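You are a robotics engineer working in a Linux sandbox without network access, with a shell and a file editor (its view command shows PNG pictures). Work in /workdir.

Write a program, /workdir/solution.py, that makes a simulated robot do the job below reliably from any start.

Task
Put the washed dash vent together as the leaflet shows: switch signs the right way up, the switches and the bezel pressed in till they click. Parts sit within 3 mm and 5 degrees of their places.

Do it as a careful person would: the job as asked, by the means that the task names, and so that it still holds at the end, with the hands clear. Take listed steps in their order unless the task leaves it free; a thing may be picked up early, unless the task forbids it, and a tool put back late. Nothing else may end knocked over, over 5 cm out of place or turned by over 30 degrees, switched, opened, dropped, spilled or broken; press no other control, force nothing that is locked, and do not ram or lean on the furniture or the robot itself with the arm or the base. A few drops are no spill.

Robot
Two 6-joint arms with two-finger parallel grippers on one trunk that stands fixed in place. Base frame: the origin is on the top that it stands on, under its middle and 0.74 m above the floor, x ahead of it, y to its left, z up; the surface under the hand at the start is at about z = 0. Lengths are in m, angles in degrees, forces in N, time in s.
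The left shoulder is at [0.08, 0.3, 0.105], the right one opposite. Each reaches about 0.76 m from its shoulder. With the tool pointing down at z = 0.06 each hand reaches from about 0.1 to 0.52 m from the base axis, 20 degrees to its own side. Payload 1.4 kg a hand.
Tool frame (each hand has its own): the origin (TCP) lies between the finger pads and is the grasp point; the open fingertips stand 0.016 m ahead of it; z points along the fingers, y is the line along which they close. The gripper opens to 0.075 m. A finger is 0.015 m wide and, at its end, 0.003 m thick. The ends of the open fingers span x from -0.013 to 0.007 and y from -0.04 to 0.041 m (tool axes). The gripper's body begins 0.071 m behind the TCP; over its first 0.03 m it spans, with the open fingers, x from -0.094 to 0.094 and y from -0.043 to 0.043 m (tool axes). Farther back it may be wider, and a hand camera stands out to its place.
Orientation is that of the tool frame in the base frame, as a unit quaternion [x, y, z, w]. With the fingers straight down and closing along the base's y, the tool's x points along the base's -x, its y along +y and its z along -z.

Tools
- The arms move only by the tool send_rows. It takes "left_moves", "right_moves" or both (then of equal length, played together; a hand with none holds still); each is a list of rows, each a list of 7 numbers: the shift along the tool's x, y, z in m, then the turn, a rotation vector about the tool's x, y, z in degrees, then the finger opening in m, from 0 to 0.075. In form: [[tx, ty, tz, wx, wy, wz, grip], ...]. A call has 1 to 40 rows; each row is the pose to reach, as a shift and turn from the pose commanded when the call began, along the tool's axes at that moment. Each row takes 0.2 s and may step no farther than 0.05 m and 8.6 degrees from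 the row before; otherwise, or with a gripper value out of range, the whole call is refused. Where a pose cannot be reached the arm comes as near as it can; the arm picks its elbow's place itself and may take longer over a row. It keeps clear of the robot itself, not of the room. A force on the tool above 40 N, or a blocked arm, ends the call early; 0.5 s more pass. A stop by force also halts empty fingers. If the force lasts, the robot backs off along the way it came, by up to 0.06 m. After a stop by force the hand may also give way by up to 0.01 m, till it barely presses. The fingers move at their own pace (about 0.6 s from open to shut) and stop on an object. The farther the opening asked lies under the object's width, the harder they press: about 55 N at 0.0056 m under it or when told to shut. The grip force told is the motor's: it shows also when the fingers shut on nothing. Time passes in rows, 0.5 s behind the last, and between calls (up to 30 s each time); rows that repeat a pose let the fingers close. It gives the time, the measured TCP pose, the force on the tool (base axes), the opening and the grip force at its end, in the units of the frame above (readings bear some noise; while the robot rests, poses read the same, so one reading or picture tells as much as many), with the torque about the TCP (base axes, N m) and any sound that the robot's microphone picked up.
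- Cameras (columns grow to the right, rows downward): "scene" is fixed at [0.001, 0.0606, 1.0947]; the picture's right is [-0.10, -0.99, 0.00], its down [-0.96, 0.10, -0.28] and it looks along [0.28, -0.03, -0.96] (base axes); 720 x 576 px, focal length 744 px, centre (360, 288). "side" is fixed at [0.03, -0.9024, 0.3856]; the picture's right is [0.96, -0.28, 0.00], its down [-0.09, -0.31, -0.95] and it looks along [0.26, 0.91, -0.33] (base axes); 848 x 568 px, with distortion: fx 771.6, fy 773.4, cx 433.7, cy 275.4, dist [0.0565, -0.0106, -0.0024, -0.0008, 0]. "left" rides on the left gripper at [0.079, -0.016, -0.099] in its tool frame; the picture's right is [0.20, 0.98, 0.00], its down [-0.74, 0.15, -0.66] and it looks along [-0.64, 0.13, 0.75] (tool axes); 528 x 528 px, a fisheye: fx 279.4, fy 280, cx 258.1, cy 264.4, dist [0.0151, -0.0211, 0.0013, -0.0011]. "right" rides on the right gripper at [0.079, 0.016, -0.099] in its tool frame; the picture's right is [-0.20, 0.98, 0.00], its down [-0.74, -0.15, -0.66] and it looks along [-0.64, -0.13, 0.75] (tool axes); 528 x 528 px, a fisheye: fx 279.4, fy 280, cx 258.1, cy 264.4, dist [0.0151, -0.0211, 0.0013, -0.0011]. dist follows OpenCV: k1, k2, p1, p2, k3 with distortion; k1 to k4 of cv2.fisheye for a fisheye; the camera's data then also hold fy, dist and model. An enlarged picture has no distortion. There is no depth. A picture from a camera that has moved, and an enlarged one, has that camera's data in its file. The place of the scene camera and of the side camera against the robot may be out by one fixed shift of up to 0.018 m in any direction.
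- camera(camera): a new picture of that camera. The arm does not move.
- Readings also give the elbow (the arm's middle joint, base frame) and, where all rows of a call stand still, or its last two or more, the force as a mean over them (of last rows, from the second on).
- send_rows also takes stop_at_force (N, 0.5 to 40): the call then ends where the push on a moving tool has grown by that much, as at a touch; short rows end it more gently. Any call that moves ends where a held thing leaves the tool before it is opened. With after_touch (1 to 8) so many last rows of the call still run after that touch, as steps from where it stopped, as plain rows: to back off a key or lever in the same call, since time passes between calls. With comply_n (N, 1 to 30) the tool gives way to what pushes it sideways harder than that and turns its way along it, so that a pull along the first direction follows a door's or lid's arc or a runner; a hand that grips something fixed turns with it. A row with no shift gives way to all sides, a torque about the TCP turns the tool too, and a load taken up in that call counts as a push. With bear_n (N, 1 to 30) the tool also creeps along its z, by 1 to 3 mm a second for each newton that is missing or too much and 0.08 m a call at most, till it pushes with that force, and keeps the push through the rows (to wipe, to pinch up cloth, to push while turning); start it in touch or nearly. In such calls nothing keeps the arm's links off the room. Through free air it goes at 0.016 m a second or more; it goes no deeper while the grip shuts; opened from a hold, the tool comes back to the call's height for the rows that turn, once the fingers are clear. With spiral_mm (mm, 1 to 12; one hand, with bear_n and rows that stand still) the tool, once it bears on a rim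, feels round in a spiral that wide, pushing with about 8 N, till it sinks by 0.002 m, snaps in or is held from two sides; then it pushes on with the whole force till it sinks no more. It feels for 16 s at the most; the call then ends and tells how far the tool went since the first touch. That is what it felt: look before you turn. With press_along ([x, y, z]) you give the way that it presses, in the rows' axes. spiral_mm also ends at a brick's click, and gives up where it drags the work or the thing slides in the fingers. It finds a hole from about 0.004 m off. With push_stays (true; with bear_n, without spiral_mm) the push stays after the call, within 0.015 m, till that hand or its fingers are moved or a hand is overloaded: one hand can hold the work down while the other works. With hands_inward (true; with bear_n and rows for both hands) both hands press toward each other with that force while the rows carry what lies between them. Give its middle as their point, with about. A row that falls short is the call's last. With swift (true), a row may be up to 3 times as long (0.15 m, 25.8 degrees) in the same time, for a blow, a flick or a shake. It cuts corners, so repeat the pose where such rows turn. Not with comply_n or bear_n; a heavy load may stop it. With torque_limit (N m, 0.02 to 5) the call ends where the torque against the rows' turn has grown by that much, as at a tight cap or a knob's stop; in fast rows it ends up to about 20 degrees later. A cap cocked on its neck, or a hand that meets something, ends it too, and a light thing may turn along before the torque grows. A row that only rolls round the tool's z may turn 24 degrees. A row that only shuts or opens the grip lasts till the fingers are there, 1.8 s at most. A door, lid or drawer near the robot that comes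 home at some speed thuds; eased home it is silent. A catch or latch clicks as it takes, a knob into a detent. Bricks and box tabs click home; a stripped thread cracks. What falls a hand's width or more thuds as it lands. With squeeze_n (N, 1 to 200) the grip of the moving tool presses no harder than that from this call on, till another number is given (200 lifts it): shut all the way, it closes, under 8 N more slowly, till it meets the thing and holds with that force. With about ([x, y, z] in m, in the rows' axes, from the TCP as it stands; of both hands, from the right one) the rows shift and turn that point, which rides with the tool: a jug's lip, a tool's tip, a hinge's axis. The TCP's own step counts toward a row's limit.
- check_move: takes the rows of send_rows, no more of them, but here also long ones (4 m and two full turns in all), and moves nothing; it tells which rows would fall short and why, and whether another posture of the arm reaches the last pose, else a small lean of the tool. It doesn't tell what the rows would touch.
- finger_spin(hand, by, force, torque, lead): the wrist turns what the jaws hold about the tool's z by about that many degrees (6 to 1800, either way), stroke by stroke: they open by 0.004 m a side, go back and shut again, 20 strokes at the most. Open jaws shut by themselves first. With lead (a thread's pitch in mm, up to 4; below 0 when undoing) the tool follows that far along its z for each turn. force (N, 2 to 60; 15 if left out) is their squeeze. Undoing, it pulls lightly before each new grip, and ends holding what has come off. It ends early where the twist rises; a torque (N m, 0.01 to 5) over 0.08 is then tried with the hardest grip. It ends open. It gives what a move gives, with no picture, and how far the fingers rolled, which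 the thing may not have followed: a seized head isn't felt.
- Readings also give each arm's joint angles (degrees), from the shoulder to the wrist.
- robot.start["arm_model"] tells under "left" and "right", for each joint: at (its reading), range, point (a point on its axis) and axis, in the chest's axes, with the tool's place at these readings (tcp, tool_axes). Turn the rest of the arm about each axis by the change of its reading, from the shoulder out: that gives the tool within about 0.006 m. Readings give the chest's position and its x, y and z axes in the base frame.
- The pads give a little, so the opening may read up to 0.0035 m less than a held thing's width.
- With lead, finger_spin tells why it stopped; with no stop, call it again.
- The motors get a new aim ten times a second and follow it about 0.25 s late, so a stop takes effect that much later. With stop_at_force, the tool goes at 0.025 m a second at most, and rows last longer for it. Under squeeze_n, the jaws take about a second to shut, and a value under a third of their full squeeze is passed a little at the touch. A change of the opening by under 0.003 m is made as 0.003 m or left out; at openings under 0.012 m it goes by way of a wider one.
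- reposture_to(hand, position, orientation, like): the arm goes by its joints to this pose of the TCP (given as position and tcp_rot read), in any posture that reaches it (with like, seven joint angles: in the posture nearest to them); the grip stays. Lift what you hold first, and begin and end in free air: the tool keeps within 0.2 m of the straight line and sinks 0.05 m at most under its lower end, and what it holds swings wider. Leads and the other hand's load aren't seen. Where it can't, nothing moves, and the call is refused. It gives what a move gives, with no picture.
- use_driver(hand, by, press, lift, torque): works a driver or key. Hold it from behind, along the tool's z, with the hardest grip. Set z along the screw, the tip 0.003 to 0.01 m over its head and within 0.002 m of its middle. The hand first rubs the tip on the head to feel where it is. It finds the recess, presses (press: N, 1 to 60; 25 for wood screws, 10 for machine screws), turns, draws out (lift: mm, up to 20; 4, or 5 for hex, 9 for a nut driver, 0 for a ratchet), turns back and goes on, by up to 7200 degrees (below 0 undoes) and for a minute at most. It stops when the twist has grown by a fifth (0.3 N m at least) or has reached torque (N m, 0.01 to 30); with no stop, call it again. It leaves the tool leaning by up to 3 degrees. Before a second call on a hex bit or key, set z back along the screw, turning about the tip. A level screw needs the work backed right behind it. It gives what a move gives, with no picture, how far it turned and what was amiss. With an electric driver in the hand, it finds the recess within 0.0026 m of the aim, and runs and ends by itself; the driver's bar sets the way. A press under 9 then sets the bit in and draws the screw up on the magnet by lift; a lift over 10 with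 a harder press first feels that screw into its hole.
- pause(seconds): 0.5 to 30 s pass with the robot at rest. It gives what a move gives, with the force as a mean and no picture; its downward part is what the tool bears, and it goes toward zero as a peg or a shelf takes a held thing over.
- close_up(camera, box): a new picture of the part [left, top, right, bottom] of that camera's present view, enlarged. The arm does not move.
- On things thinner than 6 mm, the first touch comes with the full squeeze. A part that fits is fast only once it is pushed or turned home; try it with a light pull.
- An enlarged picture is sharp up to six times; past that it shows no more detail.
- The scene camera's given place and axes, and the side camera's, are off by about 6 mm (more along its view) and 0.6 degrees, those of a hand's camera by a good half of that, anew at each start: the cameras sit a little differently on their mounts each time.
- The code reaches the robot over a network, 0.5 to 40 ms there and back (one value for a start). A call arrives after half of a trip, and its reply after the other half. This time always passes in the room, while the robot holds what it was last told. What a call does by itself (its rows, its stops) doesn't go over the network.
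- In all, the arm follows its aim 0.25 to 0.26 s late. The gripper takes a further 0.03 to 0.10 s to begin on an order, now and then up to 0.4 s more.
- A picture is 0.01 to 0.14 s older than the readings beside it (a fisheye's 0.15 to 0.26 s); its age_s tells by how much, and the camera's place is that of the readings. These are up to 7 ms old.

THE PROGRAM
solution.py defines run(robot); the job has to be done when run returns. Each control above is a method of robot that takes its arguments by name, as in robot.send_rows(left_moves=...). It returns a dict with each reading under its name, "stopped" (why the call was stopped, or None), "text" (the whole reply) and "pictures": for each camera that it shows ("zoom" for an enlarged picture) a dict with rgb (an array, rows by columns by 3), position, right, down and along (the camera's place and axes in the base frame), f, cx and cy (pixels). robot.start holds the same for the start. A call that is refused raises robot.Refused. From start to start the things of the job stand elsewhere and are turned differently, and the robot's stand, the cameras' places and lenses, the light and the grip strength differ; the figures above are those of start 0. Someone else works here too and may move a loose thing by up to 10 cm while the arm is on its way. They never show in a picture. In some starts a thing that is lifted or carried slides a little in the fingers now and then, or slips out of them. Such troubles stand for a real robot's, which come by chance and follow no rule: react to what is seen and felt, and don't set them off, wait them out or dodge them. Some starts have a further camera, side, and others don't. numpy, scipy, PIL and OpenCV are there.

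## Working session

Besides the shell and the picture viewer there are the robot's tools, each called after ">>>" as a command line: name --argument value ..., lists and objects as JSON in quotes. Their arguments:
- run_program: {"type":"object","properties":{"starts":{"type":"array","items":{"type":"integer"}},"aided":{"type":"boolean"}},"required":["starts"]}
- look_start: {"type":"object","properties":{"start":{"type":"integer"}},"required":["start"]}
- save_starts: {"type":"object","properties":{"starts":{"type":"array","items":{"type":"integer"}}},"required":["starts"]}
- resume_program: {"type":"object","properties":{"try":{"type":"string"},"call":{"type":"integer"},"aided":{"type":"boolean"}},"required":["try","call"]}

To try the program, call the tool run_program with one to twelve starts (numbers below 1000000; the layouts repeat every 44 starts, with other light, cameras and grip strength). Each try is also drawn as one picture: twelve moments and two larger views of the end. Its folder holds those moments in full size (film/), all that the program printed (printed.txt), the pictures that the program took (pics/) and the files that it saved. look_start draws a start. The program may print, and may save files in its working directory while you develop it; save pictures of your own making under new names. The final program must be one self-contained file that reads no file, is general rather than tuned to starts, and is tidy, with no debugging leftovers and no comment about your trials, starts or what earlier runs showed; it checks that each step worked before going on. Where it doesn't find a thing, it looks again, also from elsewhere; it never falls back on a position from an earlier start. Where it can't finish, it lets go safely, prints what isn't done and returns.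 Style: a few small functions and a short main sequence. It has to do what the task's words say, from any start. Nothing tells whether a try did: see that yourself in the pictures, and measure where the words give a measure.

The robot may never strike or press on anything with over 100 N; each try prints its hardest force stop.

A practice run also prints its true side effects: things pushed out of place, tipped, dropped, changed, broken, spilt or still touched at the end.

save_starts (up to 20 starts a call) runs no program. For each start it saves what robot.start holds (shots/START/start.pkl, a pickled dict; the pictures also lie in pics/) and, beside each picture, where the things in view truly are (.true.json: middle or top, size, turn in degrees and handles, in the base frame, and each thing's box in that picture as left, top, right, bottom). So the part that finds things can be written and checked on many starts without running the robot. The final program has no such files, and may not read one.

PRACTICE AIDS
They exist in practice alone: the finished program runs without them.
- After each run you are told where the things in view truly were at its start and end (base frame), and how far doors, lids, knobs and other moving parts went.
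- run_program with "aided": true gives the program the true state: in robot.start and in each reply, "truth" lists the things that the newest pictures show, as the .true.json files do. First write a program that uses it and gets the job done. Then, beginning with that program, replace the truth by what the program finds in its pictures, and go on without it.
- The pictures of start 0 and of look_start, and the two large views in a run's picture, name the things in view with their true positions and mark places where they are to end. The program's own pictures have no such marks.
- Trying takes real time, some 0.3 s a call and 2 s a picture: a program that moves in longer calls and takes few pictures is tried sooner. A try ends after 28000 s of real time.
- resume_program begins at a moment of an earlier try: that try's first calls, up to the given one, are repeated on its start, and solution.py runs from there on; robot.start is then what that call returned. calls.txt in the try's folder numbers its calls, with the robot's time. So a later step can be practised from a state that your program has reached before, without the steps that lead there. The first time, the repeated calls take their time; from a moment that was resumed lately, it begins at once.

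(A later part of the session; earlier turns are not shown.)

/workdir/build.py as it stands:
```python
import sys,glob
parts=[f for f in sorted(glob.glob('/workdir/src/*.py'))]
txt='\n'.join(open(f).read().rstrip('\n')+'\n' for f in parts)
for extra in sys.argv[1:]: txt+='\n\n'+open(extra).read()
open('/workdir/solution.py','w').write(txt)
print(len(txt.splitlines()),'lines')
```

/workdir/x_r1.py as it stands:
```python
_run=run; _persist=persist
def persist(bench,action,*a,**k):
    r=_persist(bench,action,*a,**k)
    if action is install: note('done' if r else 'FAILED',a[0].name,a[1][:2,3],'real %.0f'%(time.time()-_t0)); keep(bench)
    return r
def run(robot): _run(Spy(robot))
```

>>> run_program --starts '[108,109,110,112,113,115,116,117,119,120,121,131]'

```text
start 108: the program ran to its end; ended at 1277 s after 7884 calls; force stops 0; side effects: none; picture: runs/062_start108/film.png
truly, at the start (base frame, m): short vane middle [0.24, -0.345, 0.016], turned -90.0 degrees; short vane middle [0.272, -0.345, 0.016], turned -90.0 degrees; short vane middle [0.304, -0.345, 0.016], turned -90.0 degrees; short vane middle [0.336, -0.345, 0.016], turned -90.0 degrees; long vane middle [0.25, 0.205, 0.017], turned -90.0 degrees; long vane middle [0.282, 0.205, 0.017], turned -90.0 degrees; long vane middle [0.346, 0.205, 0.017], turned -90.0 degrees; long vane middle [0.41, 0.205, 0.017], turned -90.0 degrees; slider vane middle [0.136, 0.131, 0.016], turned 30.0 degrees; slider vane middle [0.486, 0.143, 0.004], turned -155.0 degrees; vent thumbwheel middle [0.388, -0.245, 0.015], turned -18.0 degrees; vent thumbwheel middle [0.202, -0.36, 0.015], turned 99.0 degrees; hazard switch middle [0.496, -0.339, 0.014], turned -109.0 degrees; demister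 switch middle [0.468, -0.521, 0.014], turned -166.0 degrees; lock switch middle [0.505, -0.254, 0.014], turned 127.0 degrees; vent bezel middle [0.434, -0.066, 0.009], turned -89.0 degrees
truly, at the end (base frame, m): short vane middle [0.27, -0.156, 0.031], turned 0.0 degrees; short vane middle [0.27, -0.022, 0.031], turned 0.0 degrees; short vane middle [0.27, -0.118, 0.031], turned 0.0 degrees; short vane middle [0.27, 0.016, 0.031], turned 0.0 degrees; long vane middle [0.247, -0.138, 0.06], turned -90.0 degrees; long vane middle [0.293, -0.137, 0.06], turned -90.0 degrees; long vane middle [0.247, -0.003, 0.06], turned -90.0 degrees; long vane middle [0.293, -0.003, 0.06], turned -90.0 degrees; slider vane middle [0.27, -0.136, 0.063], turned 90.0 degrees; slider vane middle [0.27, -0.002, 0.063], turned 90.0 degrees; vent thumbwheel middle [0.27, 0.061, 0.062], turned -90.0 degrees; vent thumbwheel middle [0.27, -0.201, 0.062], turned 89.0 degrees; hazard switch middle [0.297, -0.07, 0.066], turned -90.0 degrees; demister switch middle [0.27, -0.07, 0.066], turned -90.0 degrees; lock switch middle [0.243, -0.07, 0.066], turned -90.0 degrees; vent bezel middle [0.27, -0.07, 0.066], turned -90.0 degrees
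setback: the right hand missed the short vane
the vent is put together

start 109: the program ran to its end; ended at 1410 s after 8209 calls; force stops 0; side effects: none; picture: runs/062_start109/film.png
truly, at the start (base frame, m): short vane middle [0.24, -0.245, 0.016], turned -90.0 degrees; short vane middle [0.272, -0.245, 0.016], turned -90.0 degrees; short vane middle [0.304, -0.245, 0.016], turned -90.0 degrees; short vane middle [0.336, -0.245, 0.016], turned -90.0 degrees; long vane middle [0.25, 0.305, 0.017], turned -90.0 degrees; long vane middle [0.282, 0.305, 0.017], turned -90.0 degrees; long vane middle [0.346, 0.305, 0.017], turned -90.0 degrees; long vane middle [0.41, 0.305, 0.017], turned -90.0 degrees; slider vane middle [0.252, 0.405, 0.004], turned -28.0 degrees; slider vane middle [0.18, 0.135, 0.006], turned -122.0 degrees; vent thumbwheel middle [0.105, -0.122, 0.015], turned 160.0 degrees; vent thumbwheel middle [0.497, -0.051, 0.015], turned 132.0 degrees; hazard switch middle [0.505, -0.169, 0.014], turned 148.0 degrees; demister switch middle [0.305, -0.405, 0.014], turned 9.0 degrees; lock switch middle [0.358, -0.152, 0.014], turned -104.0 degrees; vent bezel middle [0.405, 0.034, 0.009], turned -91.0 degrees
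truly, at the end (base frame, m): short vane middle [0.27, 0.078, 0.031], turned -180.0 degrees; short vane middle [0.27, -0.056, 0.031], turned -180.0 degrees; short vane middle [0.27, -0.018, 0.031], turned -180.0 degrees; short vane middle [0.27, 0.116, 0.031], turned -180.0 degrees; long vane middle [0.293, 0.097, 0.06], turned -90.0 degrees; long vane middle [0.247, -0.038, 0.06], turned -90.0 degrees; long vane middle [0.293, -0.038, 0.06], turned -90.0 degrees; long vane middle [0.247, 0.096, 0.06], turned -90.0 degrees; slider vane middle [0.27, -0.037, 0.063], turned 90.0 degrees; slider vane middle [0.27, 0.096, 0.063], turned 90.0 degrees; vent thumbwheel middle [0.27, 0.161, 0.062], turned -90.0 degrees; vent thumbwheel middle [0.27, -0.101, 0.062], turned 90.0 degrees; hazard switch middle [0.297, 0.03, 0.066], turned -90.0 degrees; demister switch middle [0.27, 0.03, 0.066], turned -90.0 degrees; lock switch middle [0.243, 0.03, 0.066], turned -90.0 degrees; vent bezel middle [0.27, 0.03, 0.066], turned -90.0 degrees
setback: the left arm was stopped (stopped in row 4 (left hand): the held thing left the tool; the commanded pose is now the measured one)
setback: the slider vane is not where it was
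the vent is put together

start 110: the program ran to its end; ended at 1238 s after 7048 calls; force stops 0; side effects: none; picture: runs/062_start110/film.png
truly, at the start (base frame, m): short vane middle [0.24, -0.245, 0.016], turned -90.0 degrees; short vane middle [0.272, -0.245, 0.016], turned -90.0 degrees; short vane middle [0.304, -0.245, 0.016], turned -90.0 degrees; short vane middle [0.336, -0.245, 0.016], turned -90.0 degrees; long vane middle [0.25, 0.305, 0.017], turned -90.0 degrees; long vane middle [0.282, 0.305, 0.017], turned -90.0 degrees; long vane middle [0.346, 0.305, 0.017], turned -90.0 degrees; long vane middle [0.41, 0.305, 0.017], turned -90.0 degrees; slider vane middle [0.491, 0.312, 0.004], turned 89.0 degrees; slider vane middle [0.068, 0.132, 0.004], turned -45.0 degrees; vent thumbwheel middle [0.161, -0.211, 0.015], turned -155.0 degrees; vent thumbwheel middle [0.507, -0.17, 0.015], turned -88.0 degrees; hazard switch middle [0.487, -0.264, 0.014], turned 50.0 degrees; demister switch middle [0.388, -0.423, 0.014], turned -129.0 degrees; lock switch middle [0.456, -0.15, 0.014], turned 34.0 degrees; vent bezel middle [0.443, 0.044, 0.009], turned -84.0 degrees
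truly, at the end (base frame, m): short vane middle [0.271, -0.056, 0.031], turned -180.0 degrees; short vane middle [0.269, 0.078, 0.031], turned 180.0 degrees; short vane middle [0.27, 0.116, 0.031], turned -180.0 degrees; short vane middle [0.27, -0.018, 0.031], turned 180.0 degrees; long vane middle [0.293, -0.037, 0.06], turned 90.0 degrees; long vane middle [0.247, -0.037, 0.06], turned 90.0 degrees; long vane middle [0.247, 0.096, 0.06], turned 90.0 degrees; long vane middle [0.293, 0.096, 0.06], turned -90.0 degrees; slider vane middle [0.27, -0.038, 0.063], turned 90.0 degrees; slider vane middle [0.27, 0.096, 0.063], turned 90.0 degrees; vent thumbwheel middle [0.27, 0.161, 0.062], turned -90.0 degrees; vent thumbwheel middle [0.27, -0.101, 0.062], turned -90.0 degrees; hazard switch middle [0.297, 0.03, 0.066], turned -90.0 degrees; demister switch middle [0.27, 0.03, 0.066], turned -90.0 degrees; lock switch middle [0.243, 0.03, 0.066], turned -90.0 degrees; vent bezel middle [0.27, 0.03, 0.066], turned -90.0 degrees
the vent is put together

start 112: the program ran to its end; ended at 1276 s after 6591 calls; force stops 0; side effects: none; picture: runs/062_start112/film.png
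truly, at the start (base frame, m): short vane middle [0.24, -0.245, 0.016], turned -90.0 degrees; short vane middle [0.272, -0.245, 0.016], turned -90.0 degrees; short vane middle [0.304, -0.245, 0.016], turned -90.0 degrees; short vane middle [0.336, -0.245, 0.016], turned -90.0 degrees; long vane middle [0.25, 0.305, 0.017], turned -90.0 degrees; long vane middle [0.282, 0.305, 0.017], turned -90.0 degrees; long vane middle [0.346, 0.305, 0.017], turned -90.0 degrees; long vane middle [0.41, 0.305, 0.017], turned -90.0 degrees; slider vane middle [0.106, 0.066, 0.004], turned 97.0 degrees; slider vane middle [0.482, 0.231, 0.004], turned 35.0 degrees; vent thumbwheel middle [0.331, -0.378, 0.015], turned -101.0 degrees; vent thumbwheel middle [0.16, -0.046, 0.015], turned -77.0 degrees; hazard switch middle [0.486, -0.191, 0.014], turned -137.0 degrees; demister switch middle [0.594, -0.346, 0.014], turned -93.0 degrees; lock switch middle [0.435, -0.193, 0.016], turned -90.0 degrees; vent bezel middle [0.432, 0.009, 0.009], turned -98.0 degrees
truly, at the end (base frame, m): short vane middle [0.27, -0.056, 0.031], turned -180.0 degrees; short vane middle [0.27, -0.018, 0.031], turned 180.0 degrees; short vane middle [0.27, 0.078, 0.031], turned -180.0 degrees; short vane middle [0.27, 0.116, 0.031], turned 180.0 degrees; long vane middle [0.293, -0.037, 0.06], turned -90.0 degrees; long vane middle [0.247, -0.037, 0.06], turned 90.0 degrees; long vane middle [0.247, 0.097, 0.06], turned 90.0 degrees; long vane middle [0.293, 0.097, 0.06], turned 90.0 degrees; slider vane middle [0.27, -0.036, 0.063], turned 90.0 degrees; slider vane middle [0.27, 0.096, 0.063], turned 90.0 degrees; vent thumbwheel middle [0.27, -0.101, 0.062], turned -90.0 degrees; vent thumbwheel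 middle [0.27, 0.161, 0.062], turned -90.0 degrees; hazard switch middle [0.297, 0.03, 0.066], turned -90.0 degrees; demister switch middle [0.27, 0.03, 0.066], turned -90.0 degrees; lock switch middle [0.243, 0.03, 0.066], turned -90.0 degrees; vent bezel middle [0.27, 0.03, 0.066], turned -90.0 degrees
the vent is put together

start 113: the program ran to its end; ended at 1116 s after 5260 calls; force stops 0; side effects: none; picture: runs/062_start113/film.png
truly, at the start (base frame, m): short vane middle [0.24, -0.445, 0.016], turned -90.0 degrees; short vane middle [0.272, -0.445, 0.016], turned -90.0 degrees; short vane middle [0.304, -0.445, 0.016], turned -90.0 degrees; short vane middle [0.336, -0.445, 0.016], turned -90.0 degrees; long vane middle [0.25, 0.105, 0.017], turned -90.0 degrees; long vane middle [0.282, 0.105, 0.017], turned -90.0 degrees; long vane middle [0.346, 0.105, 0.017], turned -90.0 degrees; long vane middle [0.41, 0.105, 0.017], turned -90.0 degrees; slider vane middle [0.131, 0.02, 0.016], turned 117.0 degrees; slider vane middle [0.353, 0.245, 0.004], turned -123.0 degrees; vent thumbwheel middle [0.12, -0.454, 0.015], turned 83.0 degrees; vent thumbwheel middle [0.543, -0.42, 0.015], turned 22.0 degrees; hazard switch middle [0.492, -0.312, 0.014], turned -168.0 degrees; demister switch middle [0.445, -0.584, 0.014], turned 57.0 degrees; lock switch middle [0.545, -0.341, 0.014], turned -163.0 degrees; vent bezel middle [0.415, -0.128, 0.009], turned -92.0 degrees
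truly, at the end (base frame, m): short vane middle [0.269, -0.256, 0.031], turned 0.0 degrees; short vane middle [0.269, -0.084, 0.031], turned 0.0 degrees; short vane middle [0.27, -0.218, 0.031], turned 0.0 degrees; short vane middle [0.27, -0.122, 0.031], turned 0.0 degrees; long vane middle [0.247, -0.237, 0.06], turned -90.0 degrees; long vane middle [0.293, -0.238, 0.06], turned -90.0 degrees; long vane middle [0.247, -0.104, 0.06], turned -90.0 degrees; long vane middle [0.293, -0.104, 0.06], turned -90.0 degrees; slider vane middle [0.27, -0.103, 0.063], turned 90.0 degrees; slider vane middle [0.27, -0.237, 0.063], turned 90.0 degrees; vent thumbwheel middle [0.27, -0.301, 0.062], turned 90.0 degrees; vent thumbwheel middle [0.27, -0.039, 0.062], turned 90.0 degrees; hazard switch middle [0.297, -0.17, 0.066], turned -90.0 degrees; demister switch middle [0.27, -0.17, 0.066], turned -90.0 degrees; lock switch middle [0.243, -0.17, 0.066], turned -90.0 degrees; vent bezel middle [0.27, -0.17, 0.066], turned -90.0 degrees
the vent is put together

start 115: the program ran to its end; ended at 1289 s after 6236 calls; force stops 0; side effects: none; picture: runs/062_start115/film.png
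truly, at the start (base frame, m): short vane middle [0.24, -0.245, 0.016], turned -90.0 degrees; short vane middle [0.272, -0.245, 0.016], turned -90.0 degrees; short vane middle [0.304, -0.245, 0.016], turned -90.0 degrees; short vane middle [0.336, -0.245, 0.016], turned -90.0 degrees; long vane middle [0.25, 0.305, 0.017], turned -90.0 degrees; long vane middle [0.282, 0.305, 0.017], turned -90.0 degrees; long vane middle [0.346, 0.305, 0.017], turned -90.0 degrees; long vane middle [0.41, 0.305, 0.017], turned -90.0 degrees; slider vane middle [0.257, 0.429, 0.004], turned 16.0 degrees; slider vane middle [0.129, 0.155, 0.004], turned 117.0 degrees; vent thumbwheel middle [0.442, -0.342, 0.015], turned -13.0 degrees; vent thumbwheel middle [0.142, -0.039, 0.015], turned -166.0 degrees; hazard switch middle [0.435, -0.245, 0.016], turned -90.0 degrees; demister switch middle [0.53, -0.315, 0.014], turned -35.0 degrees; lock switch middle [0.484, -0.143, 0.014], turned 25.0 degrees; vent bezel middle [0.416, 0.05, 0.009], turned -102.0 degrees
truly, at the end (base frame, m): short vane middle [0.27, 0.116, 0.031], turned 180.0 degrees; short vane middle [0.269, -0.018, 0.031], turned 180.0 degrees; short vane middle [0.27, 0.078, 0.031], turned -180.0 degrees; short vane middle [0.27, -0.056, 0.031], turned 180.0 degrees; long vane middle [0.247, 0.097, 0.06], turned -90.0 degrees; long vane middle [0.247, -0.037, 0.06], turned -90.0 degrees; long vane middle [0.293, -0.037, 0.06], turned -90.0 degrees; long vane middle [0.293, 0.097, 0.06], turned 90.0 degrees; slider vane middle [0.27, -0.037, 0.063], turned 90.0 degrees; slider vane middle [0.27, 0.097, 0.063], turned 90.0 degrees; vent thumbwheel middle [0.27, 0.161, 0.062], turned 89.0 degrees; vent thumbwheel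 middle [0.27, -0.101, 0.062], turned 89.0 degrees; hazard switch middle [0.297, 0.03, 0.066], turned -90.0 degrees; demister switch middle [0.27, 0.03, 0.066], turned -90.0 degrees; lock switch middle [0.243, 0.03, 0.066], turned -90.0 degrees; vent bezel middle [0.27, 0.03, 0.066], turned -90.0 degrees
setback: the demister switch is not where it was
the vent is put together

start 116: the program ran to its end; ended at 1491 s after 7280 calls; force stops 0; side effects: none; picture: runs/062_start116/film.png
truly, at the start (base frame, m): short vane middle [0.24, -0.245, 0.016], turned -90.0 degrees; short vane middle [0.272, -0.245, 0.016], turned -90.0 degrees; short vane middle [0.304, -0.245, 0.016], turned -90.0 degrees; short vane middle [0.336, -0.245, 0.016], turned -90.0 degrees; long vane middle [0.25, 0.305, 0.017], turned -90.0 degrees; long vane middle [0.282, 0.305, 0.017], turned -90.0 degrees; long vane middle [0.346, 0.305, 0.017], turned -90.0 degrees; long vane middle [0.41, 0.305, 0.017], turned -90.0 degrees; slider vane middle [0.123, 0.062, 0.004], turned 91.0 degrees; slider vane middle [0.112, 0.171, 0.004], turned 33.0 degrees; vent thumbwheel middle [0.136, -0.021, 0.015], turned 75.0 degrees; vent thumbwheel middle [0.205, -0.316, 0.015], turned -43.0 degrees; hazard switch middle [0.608, -0.255, 0.014], turned -147.0 degrees; demister switch middle [0.583, -0.324, 0.014], turned -126.0 degrees; lock switch middle [0.543, -0.268, 0.014], turned 36.0 degrees; vent bezel middle [0.408, 0.052, 0.009], turned -93.0 degrees
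truly, at the end (base frame, m): short vane middle [0.27, -0.056, 0.031], turned 180.0 degrees; short vane middle [0.271, -0.018, 0.031], turned 180.0 degrees; short vane middle [0.27, 0.078, 0.031], turned -180.0 degrees; short vane middle [0.269, 0.116, 0.031], turned -180.0 degrees; long vane middle [0.293, 0.097, 0.06], turned -90.0 degrees; long vane middle [0.247, 0.096, 0.06], turned 90.0 degrees; long vane middle [0.247, -0.037, 0.06], turned 90.0 degrees; long vane middle [0.293, -0.037, 0.06], turned -90.0 degrees; slider vane middle [0.27, -0.037, 0.063], turned 90.0 degrees; slider vane middle [0.27, 0.096, 0.063], turned 90.0 degrees; vent thumbwheel middle [0.27, -0.101, 0.062], turned 89.0 degrees; vent thumbwheel middle [0.27, 0.161, 0.062], turned 90.0 degrees; hazard switch middle [0.297, 0.03, 0.066], turned -90.0 degrees; demister switch middle [0.27, 0.03, 0.066], turned -90.0 degrees; lock switch middle [0.243, 0.03, 0.066], turned -90.0 degrees; vent bezel middle [0.27, 0.03, 0.066], turned -90.0 degrees
setback: the left hand has no room at the slider vane
the vent is put together

start 117: the program ran to its end; ended at 1422 s after 6931 calls; force stops 0; side effects: none; picture: runs/062_start117/film.png
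truly, at the start (base frame, m): short vane middle [0.24, -0.245, 0.016], turned -90.0 degrees; short vane middle [0.272, -0.245, 0.016], turned -90.0 degrees; short vane middle [0.304, -0.245, 0.016], turned -90.0 degrees; short vane middle [0.336, -0.245, 0.016], turned -90.0 degrees; long vane middle [0.25, 0.305, 0.017], turned -90.0 degrees; long vane middle [0.282, 0.305, 0.017], turned -90.0 degrees; long vane middle [0.346, 0.305, 0.017], turned -90.0 degrees; long vane middle [0.41, 0.305, 0.017], turned -90.0 degrees; slider vane middle [0.144, -0.01, 0.004], turned -29.0 degrees; slider vane middle [0.037, 0.111, 0.004], turned 30.0 degrees; vent thumbwheel middle [0.427, -0.34, 0.015], turned 139.0 degrees; vent thumbwheel middle [0.207, -0.157, 0.015], turned 102.0 degrees; hazard switch middle [0.435, -0.245, 0.016], turned -90.0 degrees; demister switch middle [0.501, -0.252, 0.014], turned 121.0 degrees; lock switch middle [0.497, -0.147, 0.014], turned -148.0 degrees; vent bezel middle [0.434, 0.061, 0.009], turned -98.0 degrees
truly, at the end (base frame, m): short vane middle [0.27, -0.018, 0.031], turned -180.0 degrees; short vane middle [0.27, -0.056, 0.031], turned 180.0 degrees; short vane middle [0.27, 0.078, 0.031], turned 180.0 degrees; short vane middle [0.27, 0.116, 0.031], turned 180.0 degrees; long vane middle [0.293, 0.097, 0.06], turned 90.0 degrees; long vane middle [0.247, 0.098, 0.06], turned 90.0 degrees; long vane middle [0.247, -0.036, 0.06], turned -90.0 degrees; long vane middle [0.293, -0.036, 0.06], turned 90.0 degrees; slider vane middle [0.27, -0.037, 0.063], turned 90.0 degrees; slider vane middle [0.27, 0.097, 0.063], turned 90.0 degrees; vent thumbwheel middle [0.27, -0.101, 0.062], turned 89.0 degrees; vent thumbwheel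 middle [0.27, 0.161, 0.062], turned -89.0 degrees; hazard switch middle [0.297, 0.03, 0.066], turned -90.0 degrees; demister switch middle [0.27, 0.03, 0.066], turned -90.0 degrees; lock switch middle [0.243, 0.03, 0.066], turned -90.0 degrees; vent bezel middle [0.27, 0.03, 0.066], turned -90.0 degrees
the vent is put together

start 119: the program ran to its end; ended at 1248 s after 5150 calls; force stops 0; side effects: none; picture: runs/062_start119/film.png
truly, at the start (base frame, m): short vane middle [0.24, -0.445, 0.016], turned -90.0 degrees; short vane middle [0.272, -0.445, 0.016], turned -90.0 degrees; short vane middle [0.304, -0.445, 0.016], turned -90.0 degrees; short vane middle [0.336, -0.445, 0.016], turned -90.0 degrees; long vane middle [0.25, 0.105, 0.017], turned -90.0 degrees; long vane middle [0.282, 0.105, 0.017], turned -90.0 degrees; long vane middle [0.346, 0.105, 0.017], turned -90.0 degrees; long vane middle [0.41, 0.105, 0.017], turned -90.0 degrees; slider vane middle [0.377, 0.223, 0.004], turned 25.0 degrees; slider vane middle [0.154, 0.055, 0.004], turned -156.0 degrees; vent thumbwheel middle [0.349, -0.593, 0.015], turned 113.0 degrees; vent thumbwheel middle [0.096, -0.519, 0.015], turned -118.0 degrees; hazard switch middle [0.585, -0.344, 0.014], turned 112.0 degrees; demister switch middle [0.64, -0.381, 0.014], turned -85.0 degrees; lock switch middle [0.531, -0.382, 0.014], turned 52.0 degrees; vent bezel middle [0.414, -0.188, 0.009], turned -88.0 degrees
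truly, at the end (base frame, m): short vane middle [0.27, -0.256, 0.031], turned 0.0 degrees; short vane middle [0.269, -0.122, 0.031], turned 0.0 degrees; short vane middle [0.27, -0.084, 0.031], turned 0.0 degrees; short vane middle [0.27, -0.218, 0.031], turned 0.0 degrees; long vane middle [0.293, -0.103, 0.06], turned -90.0 degrees; long vane middle [0.293, -0.238, 0.06], turned -90.0 degrees; long vane middle [0.247, -0.238, 0.06], turned -90.0 degrees; long vane middle [0.247, -0.104, 0.06], turned -90.0 degrees; slider vane middle [0.27, -0.238, 0.063], turned 90.0 degrees; slider vane middle [0.27, -0.102, 0.063], turned -90.0 degrees; vent thumbwheel middle [0.27, -0.301, 0.062], turned -91.0 degrees; vent thumbwheel middle [0.27, -0.039, 0.062], turned -90.0 degrees; hazard switch middle [0.297, -0.17, 0.066], turned -90.0 degrees; demister switch middle [0.27, -0.17, 0.066], turned -90.0 degrees; lock switch middle [0.243, -0.17, 0.066], turned -90.0 degrees; vent bezel middle [0.27, -0.17, 0.066], turned -90.0 degrees
the vent is put together

start 120: the program ran to its end; ended at 1852 s after 11868 calls; force stops 1, the hardest at 40 N; side effects: none; picture: runs/062_start120/film.png
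truly, at the start (base frame, m): short vane middle [0.24, -0.145, 0.016], turned -90.0 degrees; short vane middle [0.272, -0.145, 0.016], turned -90.0 degrees; short vane middle [0.304, -0.145, 0.016], turned -90.0 degrees; short vane middle [0.336, -0.145, 0.016], turned -90.0 degrees; long vane middle [0.25, 0.405, 0.017], turned -90.0 degrees; long vane middle [0.282, 0.405, 0.017], turned -90.0 degrees; long vane middle [0.346, 0.405, 0.017], turned -90.0 degrees; long vane middle [0.41, 0.405, 0.017], turned -90.0 degrees; slider vane middle [0.092, 0.459, 0.004], turned -96.0 degrees; slider vane middle [0.478, 0.47, 0.004], turned -140.0 degrees; vent thumbwheel middle [0.186, 0.215, 0.015], turned 111.0 degrees; vent thumbwheel middle [0.534, -0.21, 0.015], turned 5.0 degrees; hazard switch middle [0.619, -0.19, 0.014], turned -75.0 degrees; demister switch middle [0.382, -0.309, 0.014], turned 103.0 degrees; lock switch middle [0.522, -0.12, 0.014], turned 135.0 degrees; vent bezel middle [0.43, 0.133, 0.009], turned -88.0 degrees
truly, at the end (base frame, m): short vane middle [0.27, 0.044, 0.031], turned -180.0 degrees; short vane middle [0.269, 0.216, 0.031], turned -180.0 degrees; short vane middle [0.27, 0.178, 0.031], turned 180.0 degrees; short vane middle [0.27, 0.082, 0.031], turned -180.0 degrees; long vane middle [0.293, 0.197, 0.06], turned 90.0 degrees; long vane middle [0.247, 0.063, 0.06], turned 90.0 degrees; long vane middle [0.293, 0.063, 0.06], turned 90.0 degrees; long vane middle [0.247, 0.196, 0.06], turned 90.0 degrees; slider vane middle [0.27, 0.062, 0.063], turned 90.0 degrees; slider vane middle [0.27, 0.197, 0.063], turned 90.0 degrees; vent thumbwheel middle [0.27, 0.261, 0.062], turned 90.0 degrees; vent thumbwheel middle [0.27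, -0.001, 0.062], turned -90.0 degrees; hazard switch middle [0.297, 0.13, 0.066], turned -90.0 degrees; demister switch middle [0.27, 0.13, 0.066], turned -90.0 degrees; lock switch middle [0.243, 0.13, 0.066], turned -90.0 degrees; vent bezel middle [0.27, 0.13, 0.066], turned -90.0 degrees
setback: the left hand doesn't get to the short vane
setback: the left hand missed the short vane
setback: the left hand missed the short vane
setback: the left hand doesn't get to the short vane
setback: the left hand doesn't get to the short vane
setback: the left hand missed the short vane
setback: the left hand missed the short vane
setback: the left hand has no room at the short vane
setback: the left hand has no room at the short vane
setback: the left hand missed the short vane
setback: the left hand missed the short vane
the vent is put together

start 121: the program ran to its end; ended at 1333 s after 7363 calls; force stops 0; side effects: none; picture: runs/062_start121/film.png
truly, at the start (base frame, m): short vane middle [0.24, -0.245, 0.016], turned -90.0 degrees; short vane middle [0.272, -0.245, 0.016], turned -90.0 degrees; short vane middle [0.304, -0.245, 0.016], turned -90.0 degrees; short vane middle [0.336, -0.245, 0.016], turned -90.0 degrees; long vane middle [0.25, 0.305, 0.017], turned -90.0 degrees; long vane middle [0.282, 0.305, 0.017], turned -90.0 degrees; long vane middle [0.346, 0.305, 0.017], turned -90.0 degrees; long vane middle [0.41, 0.305, 0.017], turned -90.0 degrees; slider vane middle [0.184, 0.026, 0.004], turned 69.0 degrees; slider vane middle [0.515, 0.299, 0.004], turned -143.0 degrees; vent thumbwheel middle [0.339, -0.386, 0.015], turned -26.0 degrees; vent thumbwheel middle [0.131, -0.214, 0.015], turned 40.0 degrees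; hazard switch middle [0.435, -0.245, 0.016], turned -90.0 degrees; demister switch middle [0.582, -0.264, 0.014], turned 168.0 degrees; lock switch middle [0.511, -0.087, 0.014], turned 26.0 degrees; vent bezel middle [0.416, 0.05, 0.009], turned -88.0 degrees
truly, at the end (base frame, m): short vane middle [0.269, -0.018, 0.031], turned 180.0 degrees; short vane middle [0.27, -0.056, 0.031], turned -180.0 degrees; short vane middle [0.27, 0.116, 0.031], turned -180.0 degrees; short vane middle [0.27, 0.078, 0.031], turned -180.0 degrees; long vane middle [0.293, -0.036, 0.06], turned -90.0 degrees; long vane middle [0.247, -0.038, 0.06], turned -90.0 degrees; long vane middle [0.247, 0.097, 0.06], turned 90.0 degrees; long vane middle [0.293, 0.097, 0.06], turned -90.0 degrees; slider vane middle [0.27, 0.096, 0.063], turned 90.0 degrees; slider vane middle [0.27, -0.037, 0.063], turned 90.0 degrees; vent thumbwheel middle [0.27, 0.162, 0.062], turned -90.0 degrees; vent thumbwheel middle [0.27, -0.101, 0.062], turned 90.0 degrees; hazard switch middle [0.297, 0.03, 0.066], turned -90.0 degrees; demister switch middle [0.27, 0.03, 0.066], turned -90.0 degrees; lock switch middle [0.243, 0.03, 0.066], turned -90.0 degrees; vent bezel middle [0.27, 0.03, 0.066], turned -90.0 degrees
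setback: the right hand missed the thumbwheel
setback: the thumbwheel is not where it was
the vent is put together

start 131: the program ran to its end; ended at 1371 s after 8011 calls; force stops 0; side effects: none; picture: runs/062_start131/film.png
truly, at the start (base frame, m): short vane middle [0.19, -0.095, 0.016], turned -90.0 degrees; short vane middle [0.222, -0.095, 0.016], turned -90.0 degrees; short vane middle [0.254, -0.095, 0.016], turned -90.0 degrees; short vane middle [0.286, -0.095, 0.016], turned -90.0 degrees; long vane middle [0.2, 0.455, 0.017], turned -90.0 degrees; long vane middle [0.232, 0.455, 0.017], turned -90.0 degrees; long vane middle [0.296, 0.455, 0.017], turned -90.0 degrees; long vane middle [0.36, 0.455, 0.017], turned -90.0 degrees; slider vane middle [0.454, 0.438, 0.004], turned 87.0 degrees; slider vane middle [0.328, 0.455, 0.02], turned -90.0 degrees; vent thumbwheel middle [-0.006, 0.115, 0.015], turned -83.0 degrees; vent thumbwheel middle [0.046, 0.104, 0.015], turned 176.0 degrees; hazard switch middle [0.344, -0.221, 0.014], turned 10.0 degrees; demister switch middle [0.35, -0.281, 0.014], turned -150.0 degrees; lock switch middle [0.385, -0.043, 0.016], turned -90.0 degrees; vent bezel middle [0.376, 0.18, 0.009], turned -89.0 degrees
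truly, at the end (base frame, m): short vane middle [0.22, 0.228, 0.031], turned 0.0 degrees; short vane middle [0.219, 0.266, 0.031], turned 0.0 degrees; short vane middle [0.22, 0.132, 0.031], turned 0.0 degrees; short vane middle [0.22, 0.094, 0.031], turned 0.0 degrees; long vane middle [0.243, 0.247, 0.06], turned 90.0 degrees; long vane middle [0.243, 0.112, 0.06], turned 90.0 degrees; long vane middle [0.197, 0.248, 0.06], turned 90.0 degrees; long vane middle [0.197, 0.112, 0.06], turned 90.0 degrees; slider vane middle [0.22, 0.113, 0.063], turned 90.0 degrees; slider vane middle [0.22, 0.247, 0.063], turned 90.0 degrees; vent thumbwheel middle [0.22, 0.049, 0.062], turned -91.0 degrees; vent thumbwheel middle [0.22, 0.311, 0.062], turned -90.0 degrees; hazard switch middle [0.247, 0.18, 0.066], turned -90.0 degrees; demister switch middle [0.22, 0.18, 0.066], turned -90.0 degrees; lock switch middle [0.193, 0.18, 0.066], turned -89.0 degrees; vent bezel middle [0.22, 0.18, 0.066], turned -90.0 degrees
setback: the left hand doesn't get to the thumbwheel
setback: the thumbwheel is not where it was
the vent is put together
```

View /workdir/runs/062_start120/film.png

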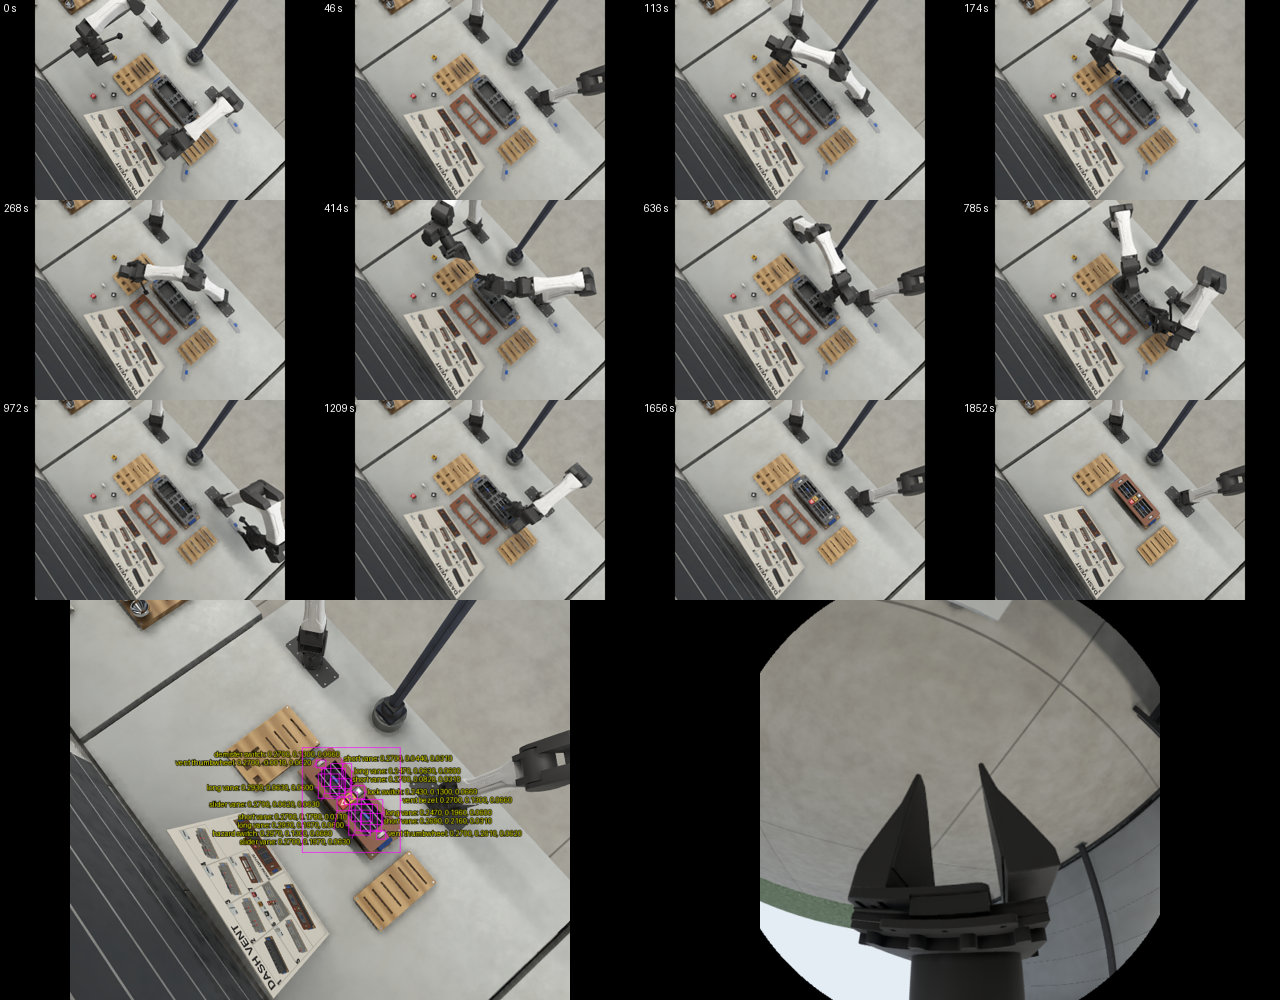

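```bash
cd /workdir && cat runs/062_start120/printed.txt | head -20; grep -v check_move runs/062_start120/calls.txt | awk '$2<420 {printf "%s:%s ", $2, substr($4,1,2)}' | cut -c1-2200; ls runs/062_start120/pics | grep png | sed -n 20,110p | tr '\n' ' '; cat mont.py
```

```text
setback: the left hand doesn't get to the short vane
setback: the left hand missed the short vane
setback: the left hand missed the short vane
setback: the left hand doesn't get to the short vane
setback: the left hand doesn't get to the short vane
setback: the left hand missed the short vane
setback: the left hand missed the short vane
setback: the left hand has no room at the short vane
setback: the left hand has no room at the short vane
setback: the left hand missed the short vane
setback: the left hand missed the short vane
the vent is put together
5.4:se 7.4:se 7.4:cl 7.5:ca 10.7:se 10.8:ca 16.7:se 23.7:se 23.7:cl 23.9:ca 26.0:se 26.0:ca 34.5:se 34.5:ca 34.9:cl 35.6:cl 35.7:cl 35.8:cl 36.2:cl 36.6:cl 36.8:cl 37.5:cl 38.3:cl 38.5:cl 38.6:cl 40.5:cl 56.2:se 61.0:se 61.0:ca 62.2:cl 64.3:se 65.2:se 66.2:se 66.2:cl 67.5:se 68.4:se 69.6:se 70.3:se 71.9:se 73.2:se 73.9:se 93.6:se 93.7:ca 93.8:cl 95.3:se 96.3:se 97.2:se 97.2:cl 98.9:se 99.9:se 101.0:se 101.7:se 103.3:se 104.5:se 105.2:se 115.7:se 115.7:ca 115.8:cl 117.1:se 118.1:se 118.1:cl 119.5:se 120.5:se 121.3:se 122.5:se 123.2:se 124.8:se 126.0:se 126.7:se 147.4:se 147.4:ca 147.5:cl 149.3:se 150.4:se 151.3:se 151.4:cl 152.9:se 154.2:se 155.6:se 156.3:se 157.7:se 158.8:se 159.5:se 173.7:se 173.7:ca 173.8:cl 175.5:se 176.5:se 177.4:se 177.4:cl 178.9:se 180.1:se 181.2:se 181.9:se 183.3:se 184.4:se 185.2:se 188.0:se 188.0:ca 188.2:cl 205.5:se 205.6:ca 205.7:cl 207.3:se 208.3:se 209.2:se 209.2:cl 211.0:se 211.9:se 212.9:se 213.8:se 214.7:se 215.5:se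 217.1:se 218.2:se 218.9:se 223.9:se 228.4:se 233.8:se 233.9:ca 234.0:cl 249.7:se 254.7:se 259.4:se 259.5:ca 259.7:cl 261.3:se 262.2:se 263.2:se 263.2:cl 264.8:se 265.7:se 266.6:se 267.6:se 268.3:se 269.7:se 270.6:se 271.4:se 293.7:se 293.7:ca 293.9:cl 295.2:se 296.2:se 297.1:se 297.1:cl 298.1:se 299.7:se 300.4:se 317.2:se 317.2:ca 317.4:cl 319.7:se 320.6:se 320.7:cl 321.6:se 323.0:se 323.8:se 328.7:se 333.4:se 339.1:se 339.1:ca 339.3:cl 359.1:se 359.1:ca 359.2:cl 360.8:se 361.7:se 362.7:se 362.7:cl 364.5:se 365.4:se 366.3:se 367.3:se 368.8:se 369.9:se 370.0:cl 376.6:se 376.7:ca 376.9:cl 383.3:se 383.3:ca 383.5:cl 385.8:se 386.7:se 387.6:se 387.6:cl 389.3:se 390.3:se 391.2:se 392.1:se 393.1:se 394.6:se 396.3:se 402.3:se 402.4:cl 407.1:se 407.1:ca 407.3:cl 413.5:se 413.5:ca 413.8:cl 416.1:se 417.0:se 417.0:cl 419.0:se 419.9:se 
028_zoom.png 029_zoom.png 030_zoom.png 031_zoom.png 10272_left.png 10273_zoom.png 10277_zoom.png 10284_zoom.png 10286_left.png 10287_zoom.png 10290_zoom.png 10292_zoom.png 10294_zoom.png 10299_left.png 10300_zoom.png 10303_right.png 10304_zoom.png 10306_right.png 10307_zoom.png 10311_zoom.png 10317_zoom.png 10319_right.png 10320_zoom.png 10323_zoom.png 10325_zoom.png 10327_zoom.png 10332_right.png 10333_zoom.png 10335_right.png 10336_zoom.png 10338_right.png 10339_zoom.png 10343_zoom.png 10350_zoom.png 10352_right.png 10353_zoom.png 10359_zoom.png 10361_zoom.png 10363_zoom.png 10371_left.png 10372_zoom.png 10374_left.png 10378_zoom.png 10390_left.png 10391_zoom.png 10394_right.png 10395_zoom.png 10543_right.png 10544_zoom.png 10548_zoom.png 10553_zoom.png 10555_right.png 10556_zoom.png 11151_left.png 11152_zoom.png 11156_zoom.png 11163_zoom.png 11165_left.png 11166_zoom.png 11172_zoom.png 11174_zoom.png 11176_zoom.png 11181_left.png 11182_zoom.png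 11184_left.png 11186_zoom.png 11198_left.png 11199_zoom.png 11203_right.png 11204_zoom.png 11206_right.png 11207_zoom.png 11210_zoom.png 11216_zoom.png 11218_right.png 11219_zoom.png 1150_left.png 1151_zoom.png 1156_zoom.png 11832_left.png 11833_zoom.png 11835_zoom.png 11842_zoom.png 11844_left.png 11845_zoom.png 11849_zoom.png 11851_zoom.png 11853_zoom.png 11858_left.png 11859_zoom.png 11861_left.png import sys, cv2, numpy as np
def mont(files, out, cols, scale=1.0, labels=None):
    ims=[cv2.imread(f) if isinstance(f,str) else f for f in files]
    ims=[cv2.resize(i,None,fx=scale,fy=scale,interpolation=cv2.INTER_AREA if scale<1 else cv2.INTER_CUBIC) for i in ims]
    h=max(i.shape[0] for i in ims); w=max(i.shape[1] for i in ims)
    rows=(len(ims)+cols-1)//cols
    M=np.zeros((rows*h,cols*w,3),np.uint8)
    for k,i in enumerate(ims):
        r,c=divmod(k,cols)
        M[r*h:r*h+i.shape[0],c*w:c*w+i.shape[1]]=i
        lab=labels[k] if labels else (files[k][-24:] if isinstance(files[k],str) else str(k))
        cv2.putText(M,lab,(c*w+3,r*h+14),cv2.FONT_HERSHEY_SIMPLEX,0.45,(0,255,255),1)
    cv2.imwrite(out,M)
if __name__=='__main__':
    mont(sys.argv[4:],sys.argv[1],int(sys.argv[2]),float(sys.argv[3]))
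```

```bash
cd /workdir && python3 build.py x_dev.py x_r1.py
```

```text
2099 lines
```

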